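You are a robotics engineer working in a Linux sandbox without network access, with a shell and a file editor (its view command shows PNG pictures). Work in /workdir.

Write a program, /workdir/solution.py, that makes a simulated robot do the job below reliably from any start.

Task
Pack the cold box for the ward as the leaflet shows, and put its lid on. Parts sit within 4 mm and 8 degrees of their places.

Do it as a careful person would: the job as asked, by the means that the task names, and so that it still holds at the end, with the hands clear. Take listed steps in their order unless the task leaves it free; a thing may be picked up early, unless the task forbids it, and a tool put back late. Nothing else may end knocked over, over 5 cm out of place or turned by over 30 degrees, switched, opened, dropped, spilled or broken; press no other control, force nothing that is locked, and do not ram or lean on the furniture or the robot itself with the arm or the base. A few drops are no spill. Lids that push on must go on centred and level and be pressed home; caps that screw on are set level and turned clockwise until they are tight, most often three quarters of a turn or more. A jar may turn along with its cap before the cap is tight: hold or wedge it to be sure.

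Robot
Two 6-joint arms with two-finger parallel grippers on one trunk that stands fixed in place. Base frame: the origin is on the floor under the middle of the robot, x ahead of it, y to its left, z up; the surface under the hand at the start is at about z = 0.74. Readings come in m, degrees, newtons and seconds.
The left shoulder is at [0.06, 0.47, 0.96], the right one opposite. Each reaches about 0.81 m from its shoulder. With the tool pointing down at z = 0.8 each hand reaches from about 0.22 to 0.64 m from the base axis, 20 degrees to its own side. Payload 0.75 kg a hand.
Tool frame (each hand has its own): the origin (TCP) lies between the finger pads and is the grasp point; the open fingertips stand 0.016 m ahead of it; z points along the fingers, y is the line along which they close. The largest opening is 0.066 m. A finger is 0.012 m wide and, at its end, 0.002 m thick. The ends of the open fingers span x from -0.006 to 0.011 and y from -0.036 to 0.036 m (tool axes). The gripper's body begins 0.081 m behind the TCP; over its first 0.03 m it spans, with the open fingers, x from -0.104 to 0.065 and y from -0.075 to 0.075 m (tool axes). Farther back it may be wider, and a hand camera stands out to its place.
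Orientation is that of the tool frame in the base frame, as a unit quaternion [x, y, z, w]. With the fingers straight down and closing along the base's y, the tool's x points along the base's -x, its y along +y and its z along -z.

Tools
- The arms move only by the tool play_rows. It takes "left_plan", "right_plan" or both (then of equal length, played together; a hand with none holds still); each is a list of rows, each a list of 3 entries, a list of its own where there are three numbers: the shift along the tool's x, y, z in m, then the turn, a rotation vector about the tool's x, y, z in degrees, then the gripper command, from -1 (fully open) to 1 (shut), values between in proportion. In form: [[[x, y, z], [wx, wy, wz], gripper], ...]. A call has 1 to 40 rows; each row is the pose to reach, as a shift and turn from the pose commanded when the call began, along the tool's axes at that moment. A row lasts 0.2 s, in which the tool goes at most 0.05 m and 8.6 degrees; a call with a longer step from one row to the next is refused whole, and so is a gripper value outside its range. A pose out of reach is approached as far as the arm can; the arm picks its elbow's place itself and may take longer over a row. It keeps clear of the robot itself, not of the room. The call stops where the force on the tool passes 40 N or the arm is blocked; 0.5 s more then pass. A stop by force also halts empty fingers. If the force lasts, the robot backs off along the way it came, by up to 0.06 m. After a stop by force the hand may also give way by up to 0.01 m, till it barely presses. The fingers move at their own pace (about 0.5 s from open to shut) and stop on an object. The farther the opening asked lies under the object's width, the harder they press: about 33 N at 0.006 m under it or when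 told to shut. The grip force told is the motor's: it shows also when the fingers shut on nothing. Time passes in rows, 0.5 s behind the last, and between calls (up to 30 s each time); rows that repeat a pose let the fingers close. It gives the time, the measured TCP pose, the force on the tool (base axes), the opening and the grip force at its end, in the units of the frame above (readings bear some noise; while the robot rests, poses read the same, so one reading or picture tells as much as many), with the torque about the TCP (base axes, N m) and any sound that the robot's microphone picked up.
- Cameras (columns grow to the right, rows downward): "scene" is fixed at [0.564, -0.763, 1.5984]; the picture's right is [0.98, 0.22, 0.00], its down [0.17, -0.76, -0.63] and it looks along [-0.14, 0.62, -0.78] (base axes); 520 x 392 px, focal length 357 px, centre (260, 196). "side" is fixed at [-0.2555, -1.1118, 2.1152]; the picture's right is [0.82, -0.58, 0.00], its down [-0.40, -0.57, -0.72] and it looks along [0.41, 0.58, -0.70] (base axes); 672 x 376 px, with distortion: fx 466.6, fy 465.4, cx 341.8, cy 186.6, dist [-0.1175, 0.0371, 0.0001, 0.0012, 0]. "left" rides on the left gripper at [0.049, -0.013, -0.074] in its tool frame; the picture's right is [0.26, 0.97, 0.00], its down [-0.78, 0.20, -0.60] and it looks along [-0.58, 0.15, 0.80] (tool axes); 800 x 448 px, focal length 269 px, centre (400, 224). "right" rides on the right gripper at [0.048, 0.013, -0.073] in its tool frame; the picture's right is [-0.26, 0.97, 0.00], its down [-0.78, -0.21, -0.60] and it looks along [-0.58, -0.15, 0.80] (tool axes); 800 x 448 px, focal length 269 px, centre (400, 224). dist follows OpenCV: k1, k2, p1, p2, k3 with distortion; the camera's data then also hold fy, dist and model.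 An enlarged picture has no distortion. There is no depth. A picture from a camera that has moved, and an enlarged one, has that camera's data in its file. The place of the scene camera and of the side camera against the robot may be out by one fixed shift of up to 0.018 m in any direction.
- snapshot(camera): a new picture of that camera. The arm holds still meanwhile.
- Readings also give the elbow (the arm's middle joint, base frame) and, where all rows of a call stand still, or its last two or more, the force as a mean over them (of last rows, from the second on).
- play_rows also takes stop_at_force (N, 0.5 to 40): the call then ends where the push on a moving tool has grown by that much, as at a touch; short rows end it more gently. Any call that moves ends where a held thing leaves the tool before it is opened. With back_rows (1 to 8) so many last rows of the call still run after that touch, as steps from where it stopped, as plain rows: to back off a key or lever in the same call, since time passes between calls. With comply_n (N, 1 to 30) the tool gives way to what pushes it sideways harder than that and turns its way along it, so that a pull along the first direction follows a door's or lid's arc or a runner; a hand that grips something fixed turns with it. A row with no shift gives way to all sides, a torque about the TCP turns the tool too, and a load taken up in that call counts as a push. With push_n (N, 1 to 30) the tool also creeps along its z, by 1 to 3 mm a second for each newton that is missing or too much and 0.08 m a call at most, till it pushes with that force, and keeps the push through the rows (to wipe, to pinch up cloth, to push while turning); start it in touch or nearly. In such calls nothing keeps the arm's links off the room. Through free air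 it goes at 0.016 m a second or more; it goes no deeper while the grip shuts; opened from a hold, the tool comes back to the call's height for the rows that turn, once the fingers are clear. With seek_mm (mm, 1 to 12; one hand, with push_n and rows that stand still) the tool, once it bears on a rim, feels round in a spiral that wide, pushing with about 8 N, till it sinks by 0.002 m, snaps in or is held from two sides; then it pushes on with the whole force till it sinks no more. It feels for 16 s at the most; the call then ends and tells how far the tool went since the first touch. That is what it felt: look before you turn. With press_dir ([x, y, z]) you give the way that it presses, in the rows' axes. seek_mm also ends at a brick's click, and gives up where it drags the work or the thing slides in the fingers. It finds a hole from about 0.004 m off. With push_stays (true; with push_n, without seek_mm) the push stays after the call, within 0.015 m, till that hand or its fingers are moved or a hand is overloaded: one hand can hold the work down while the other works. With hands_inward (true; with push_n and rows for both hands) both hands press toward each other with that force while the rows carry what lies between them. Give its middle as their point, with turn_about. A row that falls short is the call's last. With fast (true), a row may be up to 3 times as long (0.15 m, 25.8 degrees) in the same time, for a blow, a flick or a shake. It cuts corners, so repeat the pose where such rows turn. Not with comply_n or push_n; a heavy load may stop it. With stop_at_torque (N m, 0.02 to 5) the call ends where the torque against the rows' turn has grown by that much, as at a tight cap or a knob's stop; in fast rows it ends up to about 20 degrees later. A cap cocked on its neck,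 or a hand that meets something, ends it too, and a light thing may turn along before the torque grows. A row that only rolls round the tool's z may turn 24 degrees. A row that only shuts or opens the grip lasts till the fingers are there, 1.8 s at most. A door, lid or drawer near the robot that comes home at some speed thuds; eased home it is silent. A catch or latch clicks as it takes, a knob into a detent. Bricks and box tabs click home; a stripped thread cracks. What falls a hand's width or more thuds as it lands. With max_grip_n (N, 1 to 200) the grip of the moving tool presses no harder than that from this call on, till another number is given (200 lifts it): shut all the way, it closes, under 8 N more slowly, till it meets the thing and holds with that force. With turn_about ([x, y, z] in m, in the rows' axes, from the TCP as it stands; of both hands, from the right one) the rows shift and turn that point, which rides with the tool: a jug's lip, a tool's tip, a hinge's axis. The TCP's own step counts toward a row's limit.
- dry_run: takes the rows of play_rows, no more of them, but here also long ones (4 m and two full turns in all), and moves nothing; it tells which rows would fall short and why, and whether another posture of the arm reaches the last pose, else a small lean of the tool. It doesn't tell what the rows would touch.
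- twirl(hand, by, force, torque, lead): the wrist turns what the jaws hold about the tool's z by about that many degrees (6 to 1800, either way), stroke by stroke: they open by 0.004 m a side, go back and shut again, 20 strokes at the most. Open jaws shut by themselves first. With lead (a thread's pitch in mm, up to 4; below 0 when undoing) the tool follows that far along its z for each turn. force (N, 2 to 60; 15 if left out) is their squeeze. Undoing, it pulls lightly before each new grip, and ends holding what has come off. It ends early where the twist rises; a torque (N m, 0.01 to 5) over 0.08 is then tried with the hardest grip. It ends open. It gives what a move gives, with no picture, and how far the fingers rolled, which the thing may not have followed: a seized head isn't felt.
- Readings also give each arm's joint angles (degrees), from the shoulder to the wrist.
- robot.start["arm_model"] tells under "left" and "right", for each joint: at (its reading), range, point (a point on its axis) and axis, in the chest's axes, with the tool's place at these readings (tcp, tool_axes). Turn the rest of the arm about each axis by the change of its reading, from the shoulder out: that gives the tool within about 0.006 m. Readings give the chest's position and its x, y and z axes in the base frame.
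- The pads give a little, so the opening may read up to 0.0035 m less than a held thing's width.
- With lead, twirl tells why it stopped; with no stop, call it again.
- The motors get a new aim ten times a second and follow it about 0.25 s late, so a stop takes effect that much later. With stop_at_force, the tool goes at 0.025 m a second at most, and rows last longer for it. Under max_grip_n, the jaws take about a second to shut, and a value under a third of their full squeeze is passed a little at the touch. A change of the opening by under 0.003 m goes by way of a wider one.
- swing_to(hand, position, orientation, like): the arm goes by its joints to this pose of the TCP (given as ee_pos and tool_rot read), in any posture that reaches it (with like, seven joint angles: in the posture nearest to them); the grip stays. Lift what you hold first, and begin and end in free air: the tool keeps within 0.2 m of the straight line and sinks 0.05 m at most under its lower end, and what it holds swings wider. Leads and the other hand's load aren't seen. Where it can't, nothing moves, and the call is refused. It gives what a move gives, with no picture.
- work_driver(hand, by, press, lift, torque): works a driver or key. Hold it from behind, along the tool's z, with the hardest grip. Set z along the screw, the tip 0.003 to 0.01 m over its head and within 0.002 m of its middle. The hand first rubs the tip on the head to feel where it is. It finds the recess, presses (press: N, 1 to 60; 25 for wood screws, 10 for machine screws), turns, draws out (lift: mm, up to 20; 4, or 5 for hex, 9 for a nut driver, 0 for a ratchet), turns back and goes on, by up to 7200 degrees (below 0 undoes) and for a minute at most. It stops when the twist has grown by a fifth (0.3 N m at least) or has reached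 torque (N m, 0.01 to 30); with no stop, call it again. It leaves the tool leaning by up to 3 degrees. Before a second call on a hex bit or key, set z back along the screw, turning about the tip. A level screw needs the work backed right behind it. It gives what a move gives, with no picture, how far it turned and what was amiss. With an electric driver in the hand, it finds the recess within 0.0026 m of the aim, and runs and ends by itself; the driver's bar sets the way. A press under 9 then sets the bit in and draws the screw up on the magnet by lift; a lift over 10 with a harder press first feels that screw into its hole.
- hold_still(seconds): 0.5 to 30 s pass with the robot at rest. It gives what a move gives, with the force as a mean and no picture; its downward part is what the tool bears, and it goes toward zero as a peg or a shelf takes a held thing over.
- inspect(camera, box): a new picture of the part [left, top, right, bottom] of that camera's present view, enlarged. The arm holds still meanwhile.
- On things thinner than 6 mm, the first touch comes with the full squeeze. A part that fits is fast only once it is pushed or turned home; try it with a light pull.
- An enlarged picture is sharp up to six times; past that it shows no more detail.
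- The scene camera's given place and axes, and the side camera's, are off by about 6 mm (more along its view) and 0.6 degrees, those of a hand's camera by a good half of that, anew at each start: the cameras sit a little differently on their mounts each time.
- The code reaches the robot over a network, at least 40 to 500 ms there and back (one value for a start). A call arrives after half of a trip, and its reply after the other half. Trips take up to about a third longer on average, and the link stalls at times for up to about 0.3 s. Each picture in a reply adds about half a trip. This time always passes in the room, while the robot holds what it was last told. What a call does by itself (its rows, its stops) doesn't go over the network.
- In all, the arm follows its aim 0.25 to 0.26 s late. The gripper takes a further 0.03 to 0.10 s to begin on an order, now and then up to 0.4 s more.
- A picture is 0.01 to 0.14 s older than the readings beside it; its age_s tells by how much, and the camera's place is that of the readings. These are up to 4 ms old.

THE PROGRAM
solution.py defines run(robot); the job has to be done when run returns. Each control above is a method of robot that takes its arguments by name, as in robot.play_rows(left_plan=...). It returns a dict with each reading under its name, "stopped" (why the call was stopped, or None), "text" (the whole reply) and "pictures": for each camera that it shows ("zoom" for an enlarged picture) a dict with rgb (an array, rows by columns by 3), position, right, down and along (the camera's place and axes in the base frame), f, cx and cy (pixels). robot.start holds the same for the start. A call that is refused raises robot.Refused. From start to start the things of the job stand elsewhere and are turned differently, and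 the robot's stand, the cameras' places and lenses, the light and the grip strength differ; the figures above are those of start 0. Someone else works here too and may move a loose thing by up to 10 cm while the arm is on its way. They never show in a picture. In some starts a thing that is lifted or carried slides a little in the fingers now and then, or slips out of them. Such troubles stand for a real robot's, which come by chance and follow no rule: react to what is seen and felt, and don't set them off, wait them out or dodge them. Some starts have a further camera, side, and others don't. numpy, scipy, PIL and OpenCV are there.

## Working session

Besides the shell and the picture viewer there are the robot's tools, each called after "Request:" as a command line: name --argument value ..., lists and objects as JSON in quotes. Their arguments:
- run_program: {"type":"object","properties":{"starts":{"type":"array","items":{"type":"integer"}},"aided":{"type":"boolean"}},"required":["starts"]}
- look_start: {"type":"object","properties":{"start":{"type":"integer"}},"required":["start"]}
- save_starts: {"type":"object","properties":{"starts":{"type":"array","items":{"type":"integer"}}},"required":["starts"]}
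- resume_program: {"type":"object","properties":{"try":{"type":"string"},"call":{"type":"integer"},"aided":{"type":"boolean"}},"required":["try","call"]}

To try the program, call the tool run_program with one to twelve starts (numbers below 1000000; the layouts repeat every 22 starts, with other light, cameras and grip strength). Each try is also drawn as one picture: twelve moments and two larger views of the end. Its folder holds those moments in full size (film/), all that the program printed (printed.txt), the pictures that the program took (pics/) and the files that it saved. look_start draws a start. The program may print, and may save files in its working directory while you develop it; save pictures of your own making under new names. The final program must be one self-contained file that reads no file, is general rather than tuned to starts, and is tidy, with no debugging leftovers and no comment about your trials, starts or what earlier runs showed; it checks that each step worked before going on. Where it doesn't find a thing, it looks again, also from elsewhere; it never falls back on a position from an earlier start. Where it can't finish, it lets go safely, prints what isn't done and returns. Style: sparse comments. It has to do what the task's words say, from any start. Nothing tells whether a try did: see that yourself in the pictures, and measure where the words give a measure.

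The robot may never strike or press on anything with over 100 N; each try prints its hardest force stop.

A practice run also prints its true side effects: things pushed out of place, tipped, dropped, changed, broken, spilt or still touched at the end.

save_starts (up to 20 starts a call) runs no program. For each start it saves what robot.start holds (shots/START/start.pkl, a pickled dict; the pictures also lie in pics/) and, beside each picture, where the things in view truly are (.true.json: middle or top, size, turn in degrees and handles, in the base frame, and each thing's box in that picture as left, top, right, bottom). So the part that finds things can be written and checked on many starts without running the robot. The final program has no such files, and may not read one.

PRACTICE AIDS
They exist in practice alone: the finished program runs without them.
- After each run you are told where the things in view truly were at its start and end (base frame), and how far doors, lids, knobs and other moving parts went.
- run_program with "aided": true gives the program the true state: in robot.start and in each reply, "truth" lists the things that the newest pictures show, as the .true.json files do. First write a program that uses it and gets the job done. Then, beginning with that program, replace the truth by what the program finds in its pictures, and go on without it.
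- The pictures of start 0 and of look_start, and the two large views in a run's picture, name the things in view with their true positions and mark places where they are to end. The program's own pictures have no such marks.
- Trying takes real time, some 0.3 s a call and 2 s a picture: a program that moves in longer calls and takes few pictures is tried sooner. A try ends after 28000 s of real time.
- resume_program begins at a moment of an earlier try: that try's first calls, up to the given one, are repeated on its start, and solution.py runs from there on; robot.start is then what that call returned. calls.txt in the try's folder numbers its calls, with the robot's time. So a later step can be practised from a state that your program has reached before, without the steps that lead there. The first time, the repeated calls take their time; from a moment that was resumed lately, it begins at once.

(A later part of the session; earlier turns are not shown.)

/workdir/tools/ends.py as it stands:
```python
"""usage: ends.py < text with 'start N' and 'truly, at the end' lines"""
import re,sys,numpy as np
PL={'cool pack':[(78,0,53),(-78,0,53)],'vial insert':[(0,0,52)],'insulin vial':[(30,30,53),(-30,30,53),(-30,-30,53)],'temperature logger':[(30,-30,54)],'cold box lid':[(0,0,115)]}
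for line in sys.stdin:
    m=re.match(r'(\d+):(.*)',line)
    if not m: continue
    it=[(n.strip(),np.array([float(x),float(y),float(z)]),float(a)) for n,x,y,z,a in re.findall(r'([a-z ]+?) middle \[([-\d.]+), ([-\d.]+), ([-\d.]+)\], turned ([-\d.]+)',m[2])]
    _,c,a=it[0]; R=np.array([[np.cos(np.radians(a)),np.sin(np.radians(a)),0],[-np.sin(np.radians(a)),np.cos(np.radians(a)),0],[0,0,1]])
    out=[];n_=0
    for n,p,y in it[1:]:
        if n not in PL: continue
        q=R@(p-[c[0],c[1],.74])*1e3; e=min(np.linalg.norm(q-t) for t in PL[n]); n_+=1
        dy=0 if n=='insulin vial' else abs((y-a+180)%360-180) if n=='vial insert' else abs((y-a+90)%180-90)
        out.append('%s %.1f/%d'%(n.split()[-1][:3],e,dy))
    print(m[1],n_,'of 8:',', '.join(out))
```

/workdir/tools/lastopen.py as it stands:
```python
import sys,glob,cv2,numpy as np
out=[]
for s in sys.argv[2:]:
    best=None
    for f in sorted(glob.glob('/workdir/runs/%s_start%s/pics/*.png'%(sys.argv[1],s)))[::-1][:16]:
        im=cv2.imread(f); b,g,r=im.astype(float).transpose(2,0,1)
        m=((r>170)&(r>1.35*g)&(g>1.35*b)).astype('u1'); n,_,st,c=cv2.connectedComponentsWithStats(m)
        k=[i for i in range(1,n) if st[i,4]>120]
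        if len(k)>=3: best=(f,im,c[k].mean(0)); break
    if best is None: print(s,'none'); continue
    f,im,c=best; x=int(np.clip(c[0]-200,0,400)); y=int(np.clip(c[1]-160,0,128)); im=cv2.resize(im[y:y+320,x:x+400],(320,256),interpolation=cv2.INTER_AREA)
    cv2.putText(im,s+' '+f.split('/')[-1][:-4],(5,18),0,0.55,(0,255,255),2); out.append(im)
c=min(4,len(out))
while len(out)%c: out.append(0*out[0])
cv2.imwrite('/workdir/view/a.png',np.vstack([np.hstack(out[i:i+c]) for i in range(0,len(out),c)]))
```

Request:
run_program --starts '[401,402,403,404,405,406,407,408,409,410,417,419]'

```text
start 401: the program ran to its end; ended at 577 s after 350 calls; force stops 0; side effects: none; picture: runs/040_start401/film.png
truly, at the start (base frame, m): cold box middle [0.575, 0.1, 0.79], turned -95.0 degrees; vial insert middle [0.642, 0.45, 0.781], turned 32.0 degrees; insulin vial middle [0.422, 0.382, 0.755], turned 88.0 degrees; insulin vial middle [0.433, 0.49, 0.769], turned -143.0 degrees; insulin vial middle [0.432, 0.115, 0.769], turned 126.0 degrees; temperature logger middle [0.446, 0.028, 0.77], turned 154.0 degrees; cool pack middle [0.634, -0.302, 0.783], turned 2.0 degrees; cool pack middle [0.54, -0.379, 0.777], turned -49.0 degrees; cold box lid middle [0.58, -0.119, 0.769], turned 0.0 degrees; cool pack board middle [0.575, -0.175, 0.743], turned -90.0 degrees; cold dose board middle [0.579, 0.336, 0.749], turned -88.0 degrees
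truly, at the end (base frame, m): cold box middle [0.318, 0.011, 0.79], turned -93.0 degrees; vial insert middle [0.317, 0.012, 0.792], turned -93.0 degrees; insulin vial middle [0.345, -0.018, 0.793], turned -11.0 degrees; insulin vial middle [0.348, 0.041, 0.793], turned -146.0 degrees; insulin vial middle [0.288, 0.043, 0.793], turned 126.0 degrees; temperature logger middle [0.285, -0.016, 0.794], turned 87.0 degrees; cool pack middle [0.321, 0.09, 0.793], turned 87.0 degrees; cool pack middle [0.314, -0.067, 0.793], turned 87.0 degrees; cold box lid middle [0.317, 0.011, 0.855], turned 87.0 degrees; cold dose board middle [0.58, 0.336, 0.749], turned -88.0 degrees
The cold box is packed and closed.

start 402: the program ran to its end; ended at 494 s after 290 calls; force stops 0; side effects: none; picture: runs/040_start402/film.png
truly, at the start (base frame, m): cold box middle [0.521, 0.14, 0.79], turned -178.0 degrees; vial insert middle [0.651, 0.406, 0.782], turned 66.0 degrees; insulin vial middle [0.369, 0.297, 0.769], turned 68.0 degrees; insulin vial middle [0.447, 0.318, 0.755], turned 93.0 degrees; insulin vial middle [0.676, 0.183, 0.769], turned 71.0 degrees; temperature logger middle [0.628, 0.293, 0.776], turned 10.0 degrees; cool pack middle [0.408, -0.053, 0.777], turned 150.0 degrees; cool pack middle [0.608, -0.257, 0.783], turned -115.0 degrees; cold box lid middle [0.58, -0.119, 0.769], turned 0.0 degrees; cold dose board middle [0.598, 0.334, 0.749], turned -88.0 degrees; cool pack board middle [0.575, -0.175, 0.743], turned -90.0 degrees
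truly, at the end (base frame, m): cold box middle [0.332, 0.048, 0.79], turned -133.0 degrees; vial insert middle [0.332, 0.048, 0.792], turned -132.0 degrees; insulin vial middle [0.373, 0.051, 0.793], turned 57.0 degrees; insulin vial middle [0.329, 0.091, 0.793], turned -167.0 degrees; insulin vial middle [0.333, 0.006, 0.793], turned -54.0 degrees; temperature logger middle [0.289, 0.046, 0.794], turned 47.0 degrees; cool pack middle [0.279, -0.009, 0.793], turned -133.0 degrees; cool pack middle [0.387, 0.106, 0.793], turned -133.0 degrees; cold box lid middle [0.331, 0.048, 0.855], turned 47.0 degrees; cold dose board middle [0.598, 0.334, 0.749], turned -88.0 degrees
The cold box is packed and closed.

start 403: the program ran to its end; ended at 556 s after 315 calls; force stops 0; side effects: none; picture: runs/040_start403/film.png
truly, at the start (base frame, m): cold box middle [0.537, -0.058, 0.79], turned 173.0 degrees; vial insert middle [0.601, 0.289, 0.782], turned 92.0 degrees; insulin vial middle [0.473, 0.359, 0.769], turned -148.0 degrees; insulin vial middle [0.371, -0.021, 0.769], turned -92.0 degrees; insulin vial middle [0.367, 0.299, 0.755], turned 77.0 degrees; temperature logger middle [0.308, 0.215, 0.77], turned -51.0 degrees; cool pack middle [0.505, -0.375, 0.783], turned -90.0 degrees; cool pack middle [0.595, -0.563, 0.777], turned 47.0 degrees; cold box lid middle [0.519, -0.27, 0.769], turned -177.0 degrees; cool pack board middle [0.525, -0.325, 0.743], turned -90.0 degrees; cold dose board middle [0.517, 0.195, 0.749], turned -95.0 degrees
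truly, at the end (base frame, m): cold box middle [0.338, -0.011, 0.79], turned 171.0 degrees; vial insert middle [0.339, -0.011, 0.792], turned 171.0 degrees; insulin vial middle [0.372, 0.015, 0.793], turned 132.0 degrees; insulin vial middle [0.305, -0.037, 0.793], turned -27.0 degrees; insulin vial middle [0.365, -0.045, 0.793], turned -162.0 degrees; temperature logger middle [0.313, 0.024, 0.794], turned 171.0 degrees; cool pack middle [0.262, 0.004, 0.793], turned 171.0 degrees; cool pack middle [0.418, -0.022, 0.793], turned -9.0 degrees; cold box lid middle [0.339, -0.012, 0.855], turned 171.0 degrees; cool pack board middle [0.525, -0.325, 0.743], turned -90.0 degrees; cold dose board middle [0.517, 0.195, 0.749], turned -95.0 degrees
The cold box is packed and closed.

start 404: the program ran to its end; ended at 515 s after 264 calls; force stops 0; side effects: none; picture: runs/040_start404/film.png
truly, at the start (base frame, m): cold box middle [0.487, 0.003, 0.79], turned 87.0 degrees; vial insert middle [0.568, 0.265, 0.782], turned -90.0 degrees; insulin vial middle [0.476, 0.387, 0.769], turned -140.0 degrees; insulin vial middle [0.604, 0.114, 0.769], turned 18.0 degrees; insulin vial middle [0.64, 0.406, 0.769], turned -139.0 degrees; temperature logger middle [0.425, 0.385, 0.77], turned 14.0 degrees; cool pack middle [0.369, -0.14, 0.777], turned -176.0 degrees; cool pack middle [0.384, -0.458, 0.777], turned -21.0 degrees; cold box lid middle [0.53, -0.219, 0.769], turned 0.0 degrees; cold dose board middle [0.525, 0.235, 0.749], turned -90.0 degrees; cool pack board middle [0.525, -0.275, 0.743], turned -90.0 degrees
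truly, at the end (base frame, m): cold box middle [0.31, 0.005, 0.79], turned 90.0 degrees; vial insert middle [0.311, 0.004, 0.792], turned 91.0 degrees; insulin vial middle [0.281, 0.033, 0.793], turned -130.0 degrees; insulin vial middle [0.281, -0.027, 0.793], turned -96.0 degrees; insulin vial middle [0.341, -0.024, 0.793], turned -154.0 degrees; temperature logger middle [0.34, 0.034, 0.794], turned 90.0 degrees; cool pack middle [0.312, -0.072, 0.793], turned -90.0 degrees; cool pack middle [0.308, 0.084, 0.793], turned 90.0 degrees; cold box lid middle [0.31, 0.005, 0.855], turned 90.0 degrees; cool pack board middle [0.525, -0.275, 0.743], turned -90.0 degrees; cold dose board middle [0.525, 0.235, 0.749], turned -90.0 degrees
The cold box is packed and closed.

start 405: the program ran to its end; ended at 487 s after 252 calls; force stops 0; side effects: none; picture: runs/040_start405/film.png
truly, at the start (base frame, m): cold box middle [0.556, 0.021, 0.79], turned -179.0 degrees; vial insert middle [0.674, 0.35, 0.781], turned -45.0 degrees; insulin vial middle [0.552, 0.39, 0.769], turned 14.0 degrees; insulin vial middle [0.483, 0.17, 0.769], turned -60.0 degrees; insulin vial middle [0.563, 0.166, 0.775], turned -70.0 degrees; temperature logger middle [0.422, 0.205, 0.77], turned -13.0 degrees; cool pack middle [0.636, -0.525, 0.777], turned -174.0 degrees; cool pack middle [0.446, -0.182, 0.777], turned -136.0 degrees; cold box lid middle [0.651, -0.264, 0.769], turned -85.0 degrees; cool pack board middle [0.618, -0.285, 0.743], turned -89.0 degrees
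truly, at the end (base frame, m): cold box middle [0.362, 0.003, 0.79], turned -151.0 degrees; vial insert middle [0.362, 0.003, 0.792], turned -151.0 degrees; insulin vial middle [0.373, 0.044, 0.793], turned -38.0 degrees; insulin vial middle [0.403, -0.008, 0.793], turned -91.0 degrees; temperature logger middle [0.322, 0.015, 0.794], turned 29.0 degrees; cool pack middle [0.431, 0.041, 0.793], turned -151.0 degrees; cool pack middle [0.294, -0.033, 0.793], turned -151.0 degrees; cold box lid middle [0.362, 0.003, 0.855], turned -151.0 degrees; cool pack board middle [0.618, -0.285, 0.743], turned -89.0 degrees
The cold box is packed and closed.

start 406: the program ran to its end; ended at 415 s after 260 calls; force stops 0; side effects: none; picture: runs/040_start406/film.png
truly, at the start (base frame, m): cold box middle [0.451, 0.064, 0.79], turned -2.0 degrees; vial insert middle [0.568, 0.315, 0.782], turned -90.0 degrees; insulin vial middle [0.605, 0.147, 0.769], turned 46.0 degrees; insulin vial middle [0.639, 0.492, 0.769], turned 92.0 degrees; insulin vial middle [0.463, 0.447, 0.769], turned -141.0 degrees; temperature logger middle [0.621, 0.008, 0.77], turned 70.0 degrees; cool pack middle [0.54, -0.477, 0.777], turned 164.0 degrees; cool pack middle [0.603, -0.325, 0.783], turned -103.0 degrees; cold box lid middle [0.563, -0.178, 0.769], turned -87.0 degrees; cool pack board middle [0.525, -0.221, 0.743], turned -90.0 degrees; cold dose board middle [0.525, 0.285, 0.749], turned -90.0 degrees
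truly, at the end (base frame, m): cold box middle [0.333, 0.007, 0.79], turned 14.0 degrees; vial insert middle [0.334, 0.007, 0.792], turned 14.0 degrees; insulin vial middle [0.356, 0.042, 0.793], turned 140.0 degrees; insulin vial middle [0.313, -0.03, 0.793], turned 21.0 degrees; insulin vial middle [0.298, 0.028, 0.793], turned 149.0 degrees; temperature logger middle [0.37, -0.014, 0.794], turned -166.0 degrees; cool pack middle [0.259, -0.013, 0.793], turned -166.0 degrees; cool pack middle [0.41, 0.027, 0.793], turned -167.0 degrees; cold box lid middle [0.334, 0.006, 0.855], turned -166.0 degrees; cold dose board middle [0.525, 0.285, 0.749], turned -90.0 degrees; cool pack board middle [0.525, -0.221, 0.743], turned -90.0 degrees
The cold box is packed and closed.

start 407: the program ran to its end; ended at 544 s after 334 calls; force stops 0; side effects: none; picture: runs/040_start407/film.png
truly, at the start (base frame, m): cold box middle [0.41, 0.018, 0.79], turned -3.0 degrees; vial insert middle [0.65, 0.034, 0.776], turned -2.0 degrees; insulin vial middle [0.545, 0.399, 0.769], turned 153.0 degrees; insulin vial middle [0.648, -0.089, 0.769], turned -39.0 degrees; insulin vial middle [0.595, 0.191, 0.775], turned -52.0 degrees; temperature logger middle [0.377, 0.252, 0.77], turned -119.0 degrees; cool pack middle [0.502, -0.434, 0.777], turned 102.0 degrees; cool pack middle [0.576, -0.34, 0.783], turned -84.0 degrees; cold box lid middle [0.58, -0.219, 0.769], turned 0.0 degrees; cold dose board middle [0.575, 0.235, 0.749], turned -90.0 degrees
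truly, at the end (base frame, m): cold box middle [0.34, 0.007, 0.79], turned 12.0 degrees; vial insert middle [0.34, 0.008, 0.792], turned 12.0 degrees; insulin vial middle [0.304, 0.031, 0.793], turned 74.0 degrees; insulin vial middle [0.364, 0.044, 0.793], turned 57.0 degrees; insulin vial middle [0.316, -0.027, 0.793], turned -114.0 degrees; cool pack middle [0.416, 0.025, 0.793], turned -168.0 degrees; cool pack middle [0.263, -0.007, 0.793], turned -168.0 degrees; cold box lid middle [0.341, 0.007, 0.855], turned 12.0 degrees; cool pack board middle [0.575, -0.275, 0.743], turned -90.0 degrees; cold dose board middle [0.575, 0.235, 0.749], turned -90.0 degrees
The cold box is packed and closed.

start 408: the program ran to its end; ended at 558 s after 297 calls; force stops 0; side effects: none; picture: runs/040_start408/film.png
truly, at the start (base frame, m): cold box middle [0.547, 0.161, 0.79], turned -95.0 degrees; vial insert middle [0.559, 0.47, 0.782], turned 75.0 degrees; insulin vial middle [0.366, 0.41, 0.769], turned 113.0 degrees; insulin vial middle [0.371, 0.214, 0.769], turned 130.0 degrees; insulin vial middle [0.396, 0.527, 0.769], turned -60.0 degrees; temperature logger middle [0.332, 0.265, 0.77], turned -168.0 degrees; cool pack middle [0.573, -0.352, 0.777], turned -51.0 degrees; cool pack middle [0.547, -0.208, 0.783], turned 97.0 degrees; cold box lid middle [0.464, -0.065, 0.769], turned 179.0 degrees; cool pack board middle [0.507, -0.14, 0.743], turned -90.0 degrees; cold dose board middle [0.525, 0.385, 0.749], turned -90.0 degrees
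truly, at the end (base frame, m): cold box middle [0.305, 0.004, 0.79], turned -94.0 degrees; vial insert middle [0.304, 0.006, 0.792], turned -94.0 degrees; insulin vial middle [0.336, 0.034, 0.793], turned -53.0 degrees; insulin vial middle [0.332, -0.026, 0.793], turned -26.0 degrees; insulin vial middle [0.276, 0.037, 0.793], turned -89.0 degrees; temperature logger middle [0.273, -0.023, 0.794], turned -94.0 degrees; cool pack middle [0.302, -0.074, 0.793], turned 87.0 degrees; cool pack middle [0.312, 0.084, 0.793], turned 86.0 degrees; cold box lid middle [0.306, 0.005, 0.855], turned -94.0 degrees; cold dose board middle [0.525, 0.385, 0.749], turned -90.0 degrees
The cold box is packed and closed.

start 409: the program ran to its end; ended at 496 s after 275 calls; force stops 0; side effects: none; picture: runs/040_start409/film.png
truly, at the start (base frame, m): cold box middle [0.525, 0.05, 0.79], turned -90.0 degrees; vial insert middle [0.593, 0.36, 0.782], turned 36.0 degrees; insulin vial middle [0.348, 0.304, 0.769], turned -174.0 degrees; insulin vial middle [0.373, 0.102, 0.769], turned 173.0 degrees; insulin vial middle [0.625, 0.197, 0.775], turned -165.0 degrees; temperature logger middle [0.38, 0.043, 0.77], turned -15.0 degrees; cool pack middle [0.461, -0.313, 0.783], turned 123.0 degrees; cool pack middle [0.56, -0.397, 0.777], turned 79.0 degrees; cold box lid middle [0.53, -0.169, 0.769], turned 0.0 degrees; cold dose board middle [0.528, 0.287, 0.749], turned -98.0 degrees; cool pack board middle [0.525, -0.225, 0.743], turned -90.0 degrees; cold box leaflet middle [0.766, 0.044, 0.873], turned -90.0 degrees
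truly, at the end (base frame, m): cold box middle [0.305, 0.013, 0.79], turned -88.0 degrees; vial insert middle [0.305, 0.012, 0.792], turned -88.0 degrees; insulin vial middle [0.333, 0.044, 0.793], turned 52.0 degrees; insulin vial middle [0.273, 0.04, 0.793], turned -146.0 degrees; insulin vial middle [0.336, -0.018, 0.793], turned -174.0 degrees; temperature logger middle [0.276, -0.019, 0.794], turned 92.0 degrees; cool pack middle [0.303, 0.093, 0.793], turned -88.0 degrees; cool pack middle [0.307, -0.064, 0.793], turned 92.0 degrees; cold box lid middle [0.304, 0.014, 0.855], turned 92.0 degrees; cold dose board middle [0.528, 0.287, 0.749], turned -98.0 degrees; cool pack board middle [0.525, -0.225, 0.743], turned -90.0 degrees
The cold box is packed and closed.

start 410: the program ran to its end; ended at 504 s after 263 calls; force stops 0; side effects: none; picture: runs/040_start410/film.png
truly, at the start (base frame, m): cold box middle [0.527, 0.092, 0.79], turned -91.0 degrees; vial insert middle [0.583, 0.483, 0.78], turned -82.0 degrees; insulin vial middle [0.381, 0.199, 0.769], turned 51.0 degrees; insulin vial middle [0.339, 0.362, 0.769], turned -51.0 degrees; insulin vial middle [0.372, 0.298, 0.769], turned 138.0 degrees; temperature logger middle [0.638, 0.183, 0.77], turned 77.0 degrees; cool pack middle [0.444, -0.359, 0.78], turned 177.0 degrees; cool pack middle [0.596, -0.247, 0.783], turned -67.0 degrees; cold box lid middle [0.53, -0.119, 0.769], turned 0.0 degrees; cool pack board middle [0.525, -0.175, 0.743], turned -90.0 degrees
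truly, at the end (base frame, m): cold box middle [0.31, 0.011, 0.79], turned -90.0 degrees; vial insert middle [0.309, 0.011, 0.792], turned -90.0 degrees; insulin vial middle [0.339, 0.041, 0.793], turned -71.0 degrees; insulin vial middle [0.339, -0.017, 0.793], turned 174.0 degrees; insulin vial middle [0.279, 0.041, 0.793], turned 158.0 degrees; temperature logger middle [0.278, -0.019, 0.794], turned -90.0 degrees; cool pack middle [0.309, -0.066, 0.793], turned -90.0 degrees; cool pack middle [0.308, 0.09, 0.793], turned 90.0 degrees; cold box lid middle [0.309, 0.012, 0.855], turned 90.0 degrees; cold dose board middle [0.539, 0.353, 0.749], turned -99.0 degrees
The cold box is packed and closed.

start 417: the program ran to its end; ended at 541 s after 276 calls; force stops 0; side effects: none; picture: runs/040_start417/film.png
truly, at the start (base frame, m): cold box middle [0.435, 0.118, 0.79], turned 173.0 degrees; vial insert middle [0.558, 0.481, 0.779], turned 10.0 degrees; insulin vial middle [0.365, 0.448, 0.769], turned -173.0 degrees; insulin vial middle [0.586, 0.038, 0.769], turned 61.0 degrees; insulin vial middle [0.604, 0.132, 0.769], turned -153.0 degrees; temperature logger middle [0.615, 0.187, 0.77], turned -75.0 degrees; cool pack middle [0.57, -0.437, 0.777], turned -131.0 degrees; cool pack middle [0.6, -0.258, 0.783], turned -173.0 degrees; cold box lid middle [0.546, -0.082, 0.769], turned -175.0 degrees; cold dose board middle [0.541, 0.334, 0.749], turned -92.0 degrees; cool pack board middle [0.517, -0.165, 0.743], turned -91.0 degrees
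truly, at the end (base frame, m): cold box middle [0.326, 0.051, 0.79], turned -159.0 degrees; vial insert middle [0.327, 0.05, 0.792], turned -159.0 degrees; insulin vial middle [0.344, 0.09, 0.793], turned 108.0 degrees; insulin vial middle [0.309, 0.01, 0.793], turned -62.0 degrees; insulin vial middle [0.366, 0.033, 0.793], turned -179.0 degrees; temperature logger middle [0.288, 0.068, 0.794], turned -159.0 degrees; cool pack middle [0.253, 0.021, 0.793], turned -158.0 degrees; cool pack middle [0.4, 0.082, 0.793], turned -159.0 degrees; cold box lid middle [0.326, 0.05, 0.855], turned -159.0 degrees; cold dose board middle [0.541, 0.334, 0.749], turned -92.0 degrees
The cold box is packed and closed.

start 419: the program ran to its end; ended at 508 s after 268 calls; force stops 0; side effects: none; picture: runs/040_start419/film.png
truly, at the start (base frame, m): cold box middle [0.485, -0.087, 0.79], turned -173.0 degrees; vial insert middle [0.568, 0.215, 0.782], turned -90.0 degrees; insulin vial middle [0.614, 0.416, 0.769], turned 5.0 degrees; insulin vial middle [0.549, 0.069, 0.769], turned -83.0 degrees; insulin vial middle [0.364, 0.256, 0.769], turned 137.0 degrees; temperature logger middle [0.468, 0.061, 0.77], turned -69.0 degrees; cool pack middle [0.536, -0.551, 0.777], turned -49.0 degrees; cool pack middle [0.343, -0.282, 0.777], turned 165.0 degrees; cold box lid middle [0.53, -0.269, 0.769], turned 0.0 degrees; cold dose board middle [0.525, 0.185, 0.749], turned -90.0 degrees
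truly, at the end (base frame, m): cold box middle [0.33, -0.009, 0.79], turned -160.0 degrees; vial insert middle [0.329, -0.008, 0.792], turned -160.0 degrees; insulin vial middle [0.347, 0.03, 0.793], turned -61.0 degrees; insulin vial middle [0.369, -0.026, 0.793], turned -95.0 degrees; insulin vial middle [0.311, -0.046, 0.793], turned 172.0 degrees; temperature logger middle [0.291, 0.01, 0.794], turned -160.0 degrees; cool pack middle [0.405, 0.019, 0.793], turned 19.0 degrees; cool pack middle [0.257, -0.035, 0.793], turned -160.0 degrees; cold box lid middle [0.33, -0.009, 0.855], turned 20.0 degrees; cool pack board middle [0.525, -0.325, 0.743], turned -90.0 degrees
The cold box is packed and closed.
```

```bash
cd /workdir && python3 tools/ends.py <<'E'
401: cold box middle [0.318, 0.011, 0.79], turned -93.0 degrees; vial insert middle [0.317, 0.012, 0.792], turned -93.0 degrees; insulin vial middle [0.345, -0.018, 0.793], turned -11.0 degrees; insulin vial middle [0.348, 0.041, 0.793], turned -146.0 degrees; insulin vial middle [0.288, 0.043, 0.793], turned 126.0 degrees; temperature logger middle [0.285, -0.016, 0.794], turned 87.0 degrees; cool pack middle [0.321, 0.09, 0.793], turned 87.0 degrees; cool pack middle [0.314, -0.067, 0.793], turned 87.0 degrees; cold box lid middle [0.317, 0.011, 0.855], turned 87.0 degrees
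402: cold box middle [0.332, 0.048, 0.79], turned -133.0 degrees; vial insert middle [0.332, 0.048, 0.792], turned -132.0 degrees; insulin vial middle [0.373, 0.051, 0.793], turned 57.0 degrees; insulin vial middle [0.329, 0.091, 0.793], turned -167.0 degrees; insulin vial middle [0.333, 0.006, 0.793], turned -54.0 degrees; temperature logger middle [0.289, 0.046, 0.794], turned 47.0 degrees; cool pack middle [0.279, -0.009, 0.793], turned -133.0 degrees; cool pack middle [0.387, 0.106, 0.793], turned -133.0 degrees; cold box lid middle [0.331, 0.048, 0.855], turned 47.0 degrees
403: cold box middle [0.338, -0.011, 0.79], turned 171.0 degrees; vial insert middle [0.339, -0.011, 0.792], turned 171.0 degrees; insulin vial middle [0.372, 0.015, 0.793], turned 132.0 degrees; insulin vial middle [0.305, -0.037, 0.793], turned -27.0 degrees; insulin vial middle [0.365, -0.045, 0.793], turned -162.0 degrees; temperature logger middle [0.313, 0.024, 0.794], turned 171.0 degrees; cool pack middle [0.262, 0.004, 0.793], turned 171.0 degrees; cool pack middle [0.418, -0.022, 0.793], turned -9.0 degrees; cold box lid middle [0.339, -0.012, 0.855], turned 171.0 degrees
404: cold box middle [0.31, 0.005, 0.79], turned 90.0 degrees; vial insert middle [0.311, 0.004, 0.792], turned 91.0 degrees; insulin vial middle [0.281, 0.033, 0.793], turned -130.0 degrees; insulin vial middle [0.281, -0.027, 0.793], turned -96.0 degrees; insulin vial middle [0.341, -0.024, 0.793], turned -154.0 degrees; temperature logger middle [0.34, 0.034, 0.794], turned 90.0 degrees; cool pack middle [0.312, -0.072, 0.793], turned -90.0 degrees; cool pack middle [0.308, 0.084, 0.793], turned 90.0 degrees; cold box lid middle [0.31, 0.005, 0.855], turned 90.0 degrees
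405: cold box middle [0.362, 0.003, 0.79], turned -151.0 degrees; vial insert middle [0.362, 0.003, 0.792], turned -151.0 degrees; insulin vial middle [0.373, 0.044, 0.793], turned -38.0 degrees; insulin vial middle [0.403, -0.008, 0.793], turned -91.0 degrees; temperature logger middle [0.322, 0.015, 0.794], turned 29.0 degrees; cool pack middle [0.431, 0.041, 0.793], turned -151.0 degrees; cool pack middle [0.294, -0.033, 0.793], turned -151.0 degrees; cold box lid middle [0.362, 0.003, 0.855], turned -151.0 degrees
406: cold box middle [0.333, 0.007, 0.79], turned 14.0 degrees; vial insert middle [0.334, 0.007, 0.792], turned 14.0 degrees; insulin vial middle [0.356, 0.042, 0.793], turned 140.0 degrees; insulin vial middle [0.313, -0.03, 0.793], turned 21.0 degrees; insulin vial middle [0.298, 0.028, 0.793], turned 149.0 degrees; temperature logger middle [0.37, -0.014, 0.794], turned -166.0 degrees; cool pack middle [0.259, -0.013, 0.793], turned -166.0 degrees; cool pack middle [0.41, 0.027, 0.793], turned -167.0 degrees; cold box lid middle [0.334, 0.006, 0.855], turned -166.0 degrees
407: cold box middle [0.34, 0.007, 0.79], turned 12.0 degrees; vial insert middle [0.34, 0.008, 0.792], turned 12.0 degrees; insulin vial middle [0.304, 0.031, 0.793], turned 74.0 degrees; insulin vial middle [0.364, 0.044, 0.793], turned 57.0 degrees; insulin vial middle [0.316, -0.027, 0.793], turned -114.0 degrees; cool pack middle [0.416, 0.025, 0.793], turned -168.0 degrees; cool pack middle [0.263, -0.007, 0.793], turned -168.0 degrees; cold box lid middle [0.341, 0.007, 0.855], turned 12.0 degrees
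408: cold box middle [0.305, 0.004, 0.79], turned -94.0 degrees; vial insert middle [0.304, 0.006, 0.792], turned -94.0 degrees; insulin vial middle [0.336, 0.034, 0.793], turned -53.0 degrees; insulin vial middle [0.332, -0.026, 0.793], turned -26.0 degrees; insulin vial middle [0.276, 0.037, 0.793], turned -89.0 degrees; temperature logger middle [0.273, -0.023, 0.794], turned -94.0 degrees; cool pack middle [0.302, -0.074, 0.793], turned 87.0 degrees; cool pack middle [0.312, 0.084, 0.793], turned 86.0 degrees; cold box lid middle [0.306, 0.005, 0.855], turned -94.0 degrees
409: cold box middle [0.305, 0.013, 0.79], turned -88.0 degrees; vial insert middle [0.305, 0.012, 0.792], turned -88.0 degrees; insulin vial middle [0.333, 0.044, 0.793], turned 52.0 degrees; insulin vial middle [0.273, 0.04, 0.793], turned -146.0 degrees; insulin vial middle [0.336, -0.018, 0.793], turned -174.0 degrees; temperature logger middle [0.276, -0.019, 0.794], turned 92.0 degrees; cool pack middle [0.303, 0.093, 0.793], turned -88.0 degrees; cool pack middle [0.307, -0.064, 0.793], turned 92.0 degrees; cold box lid middle [0.304, 0.014, 0.855], turned 92.0 degrees
410: cold box middle [0.31, 0.011, 0.79], turned -90.0 degrees; vial insert middle [0.309, 0.011, 0.792], turned -90.0 degrees; insulin vial middle [0.339, 0.041, 0.793], turned -71.0 degrees; insulin vial middle [0.339, -0.017, 0.793], turned 174.0 degrees; insulin vial middle [0.279, 0.041, 0.793], turned 158.0 degrees; temperature logger middle [0.278, -0.019, 0.794], turned -90.0 degrees; cool pack middle [0.309, -0.066, 0.793], turned -90.0 degrees; cool pack middle [0.308, 0.09, 0.793], turned 90.0 degrees; cold box lid middle [0.309, 0.012, 0.855], turned 90.0 degrees
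417: cold box middle [0.326, 0.051, 0.79], turned -159.0 degrees; vial insert middle [0.327, 0.05, 0.792], turned -159.0 degrees; insulin vial middle [0.344, 0.09, 0.793], turned 108.0 degrees; insulin vial middle [0.309, 0.01, 0.793], turned -62.0 degrees; insulin vial middle [0.366, 0.033, 0.793], turned -179.0 degrees; temperature logger middle [0.288, 0.068, 0.794], turned -159.0 degrees; cool pack middle [0.253, 0.021, 0.793], turned -158.0 degrees; cool pack middle [0.4, 0.082, 0.793], turned -159.0 degrees; cold box lid middle [0.326, 0.05, 0.855], turned -159.0 degrees
419: cold box middle [0.33, -0.009, 0.79], turned -160.0 degrees; vial insert middle [0.329, -0.008, 0.792], turned -160.0 degrees; insulin vial middle [0.347, 0.03, 0.793], turned -61.0 degrees; insulin vial middle [0.369, -0.026, 0.793], turned -95.0 degrees; insulin vial middle [0.311, -0.046, 0.793], turned 172.0 degrees; temperature logger middle [0.291, 0.01, 0.794], turned -160.0 degrees; cool pack middle [0.405, 0.019, 0.793], turned 19.0 degrees; cool pack middle [0.257, -0.035, 0.793], turned -160.0 degrees; cold box lid middle [0.33, -0.009, 0.855], turned 20.0 degrees
E
sed -i 's/\[::-1\]\[:16\]/[::-1][:20]/; s/st\[i,4\]>120/st[i,4]>70/' tools/lastopen.py; python3 tools/lastopen.py 040 405 407; head -c 700 runs/040_start407/calls.txt; echo; grep -ihE "stopped|thud|left the" runs/040_*/calls.txt | cut -c1-200 | head
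```

```text
401 8 of 8: ins 1.4/0, via 2.9/0, via 2.2/0, via 1.7/0, log 2.0/0, pac 1.5/0, pac 0.1/0, lid 1.0/0
402 8 of 8: ins 0.0/1, via 2.1/0, via 1.6/0, via 0.6/0, log 0.8/0, pac 0.2/0, pac 2.0/0, lid 1.0/0
403 8 of 8: ins 1.0/0, via 1.1/0, via 1.7/0, via 2.1/0, log 0.7/0, pac 3.0/0, pac 3.2/0, lid 1.4/0
404 8 of 8: ins 1.4/1, via 2.2/0, via 2.2/0, via 1.4/0, log 1.0/0, pac 2.2/0, pac 2.2/0, lid 0.0/0
405 7 of 8: ins 0.0/0, via 0.7/0, via 0.7/0, log 0.8/0, pac 0.8/0, pac 1.8/0, lid 0.0/0
406 8 of 8: ins 1.0/0, via 1.8/0, via 2.0/0, via 1.6/0, log 1.1/0, pac 2.0/0, pac 1.7/1, lid 1.4/0
407 7 of 8: ins 1.0/0, via 1.0/0, via 1.7/0, via 1.8/0, pac 1.8/0, pac 2.3/0, lid 1.0/0
408 8 of 8: ins 2.2/0, via 2.4/0, via 2.2/0, via 1.5/0, log 0.8/0, pac 2.4/1, pac 2.7/0, lid 1.4/0
409 8 of 8: ins 1.0/0, via 0.9/0, via 2.2/0, via 2.1/0, log 1.0/0, pac 2.2/0, pac 1.2/0, lid 1.4/0
410 8 of 8: ins 1.0/0, via 1.0/0, via 2.2/0, via 1.0/0, log 2.0/0, pac 1.4/0, pac 2.2/0, lid 1.4/0
417 8 of 8: ins 1.4/0, via 0.8/0, via 2.3/0, via 1.4/0, log 0.8/0, pac 2.1/1, pac 3.3/0, lid 1.0/0
419 8 of 8: ins 1.4/0, via 1.1/0, via 1.1/0, via 1.8/0, log 1.2/0, pac 2.2/1, pac 0.7/0, lid 0.0/0
407 none
1 5.7 s play_rows
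2 11.0 s play_rows
3 11.1 s snapshot
4 14.1 s play_rows
5 14.2 s snapshot
6 17.3 s play_rows
7 17.5 s snapshot
8 20.4 s play_rows
9 20.6 s snapshot
10 25.1 s play_rows
11 25.2 s snapshot
12 28.4 s play_rows
13 28.5 s snapshot
14 31.5 s play_rows
15 31.6 s snapshot
16 34.9 s play_rows
17 35.0 s snapshot
18 38.0 s play_rows
19 38.1 s snapshot
20 42.6 s play_rows
21 42.8 s snapshot
22 57.4 s play_rows
23 57.5 s snapshot
24 61.2 s play_rows
25 61.3 s snapshot
26 66.4 s play_rows
27 69.5 s play_rows
28 69.6 s snapshot
29 75.2 s play_rows
30 75.3 s snapshot
31 81.2 s play_rows
32 82.9 s play_rows
33 83.0 s snapshot
34 88.7 s play_rows
35 88.8 s snapshot
36 101.0 s play_rows
37 10
```

View /workdir/view/a.png

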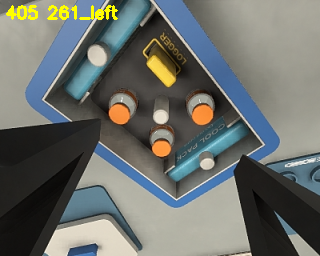

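```bash
cd /workdir && python3 - <<'E'
import glob,cv2,numpy as np
fs=sorted(glob.glob('runs/040_start407/pics/*.png'))[-24:]
out=[]
for f in fs:
    im=cv2.resize(cv2.imread(f),(400,224),interpolation=cv2.INTER_AREA); cv2.putText(im,f.split('/')[-1][:-4],(5,18),0,.55,(0,255,255),2); out.append(im)
cv2.imwrite('view/a.png',np.vstack([np.hstack(out[i:i+4]) for i in range(0,24,4)]))
E
```

```text
(no output)
```

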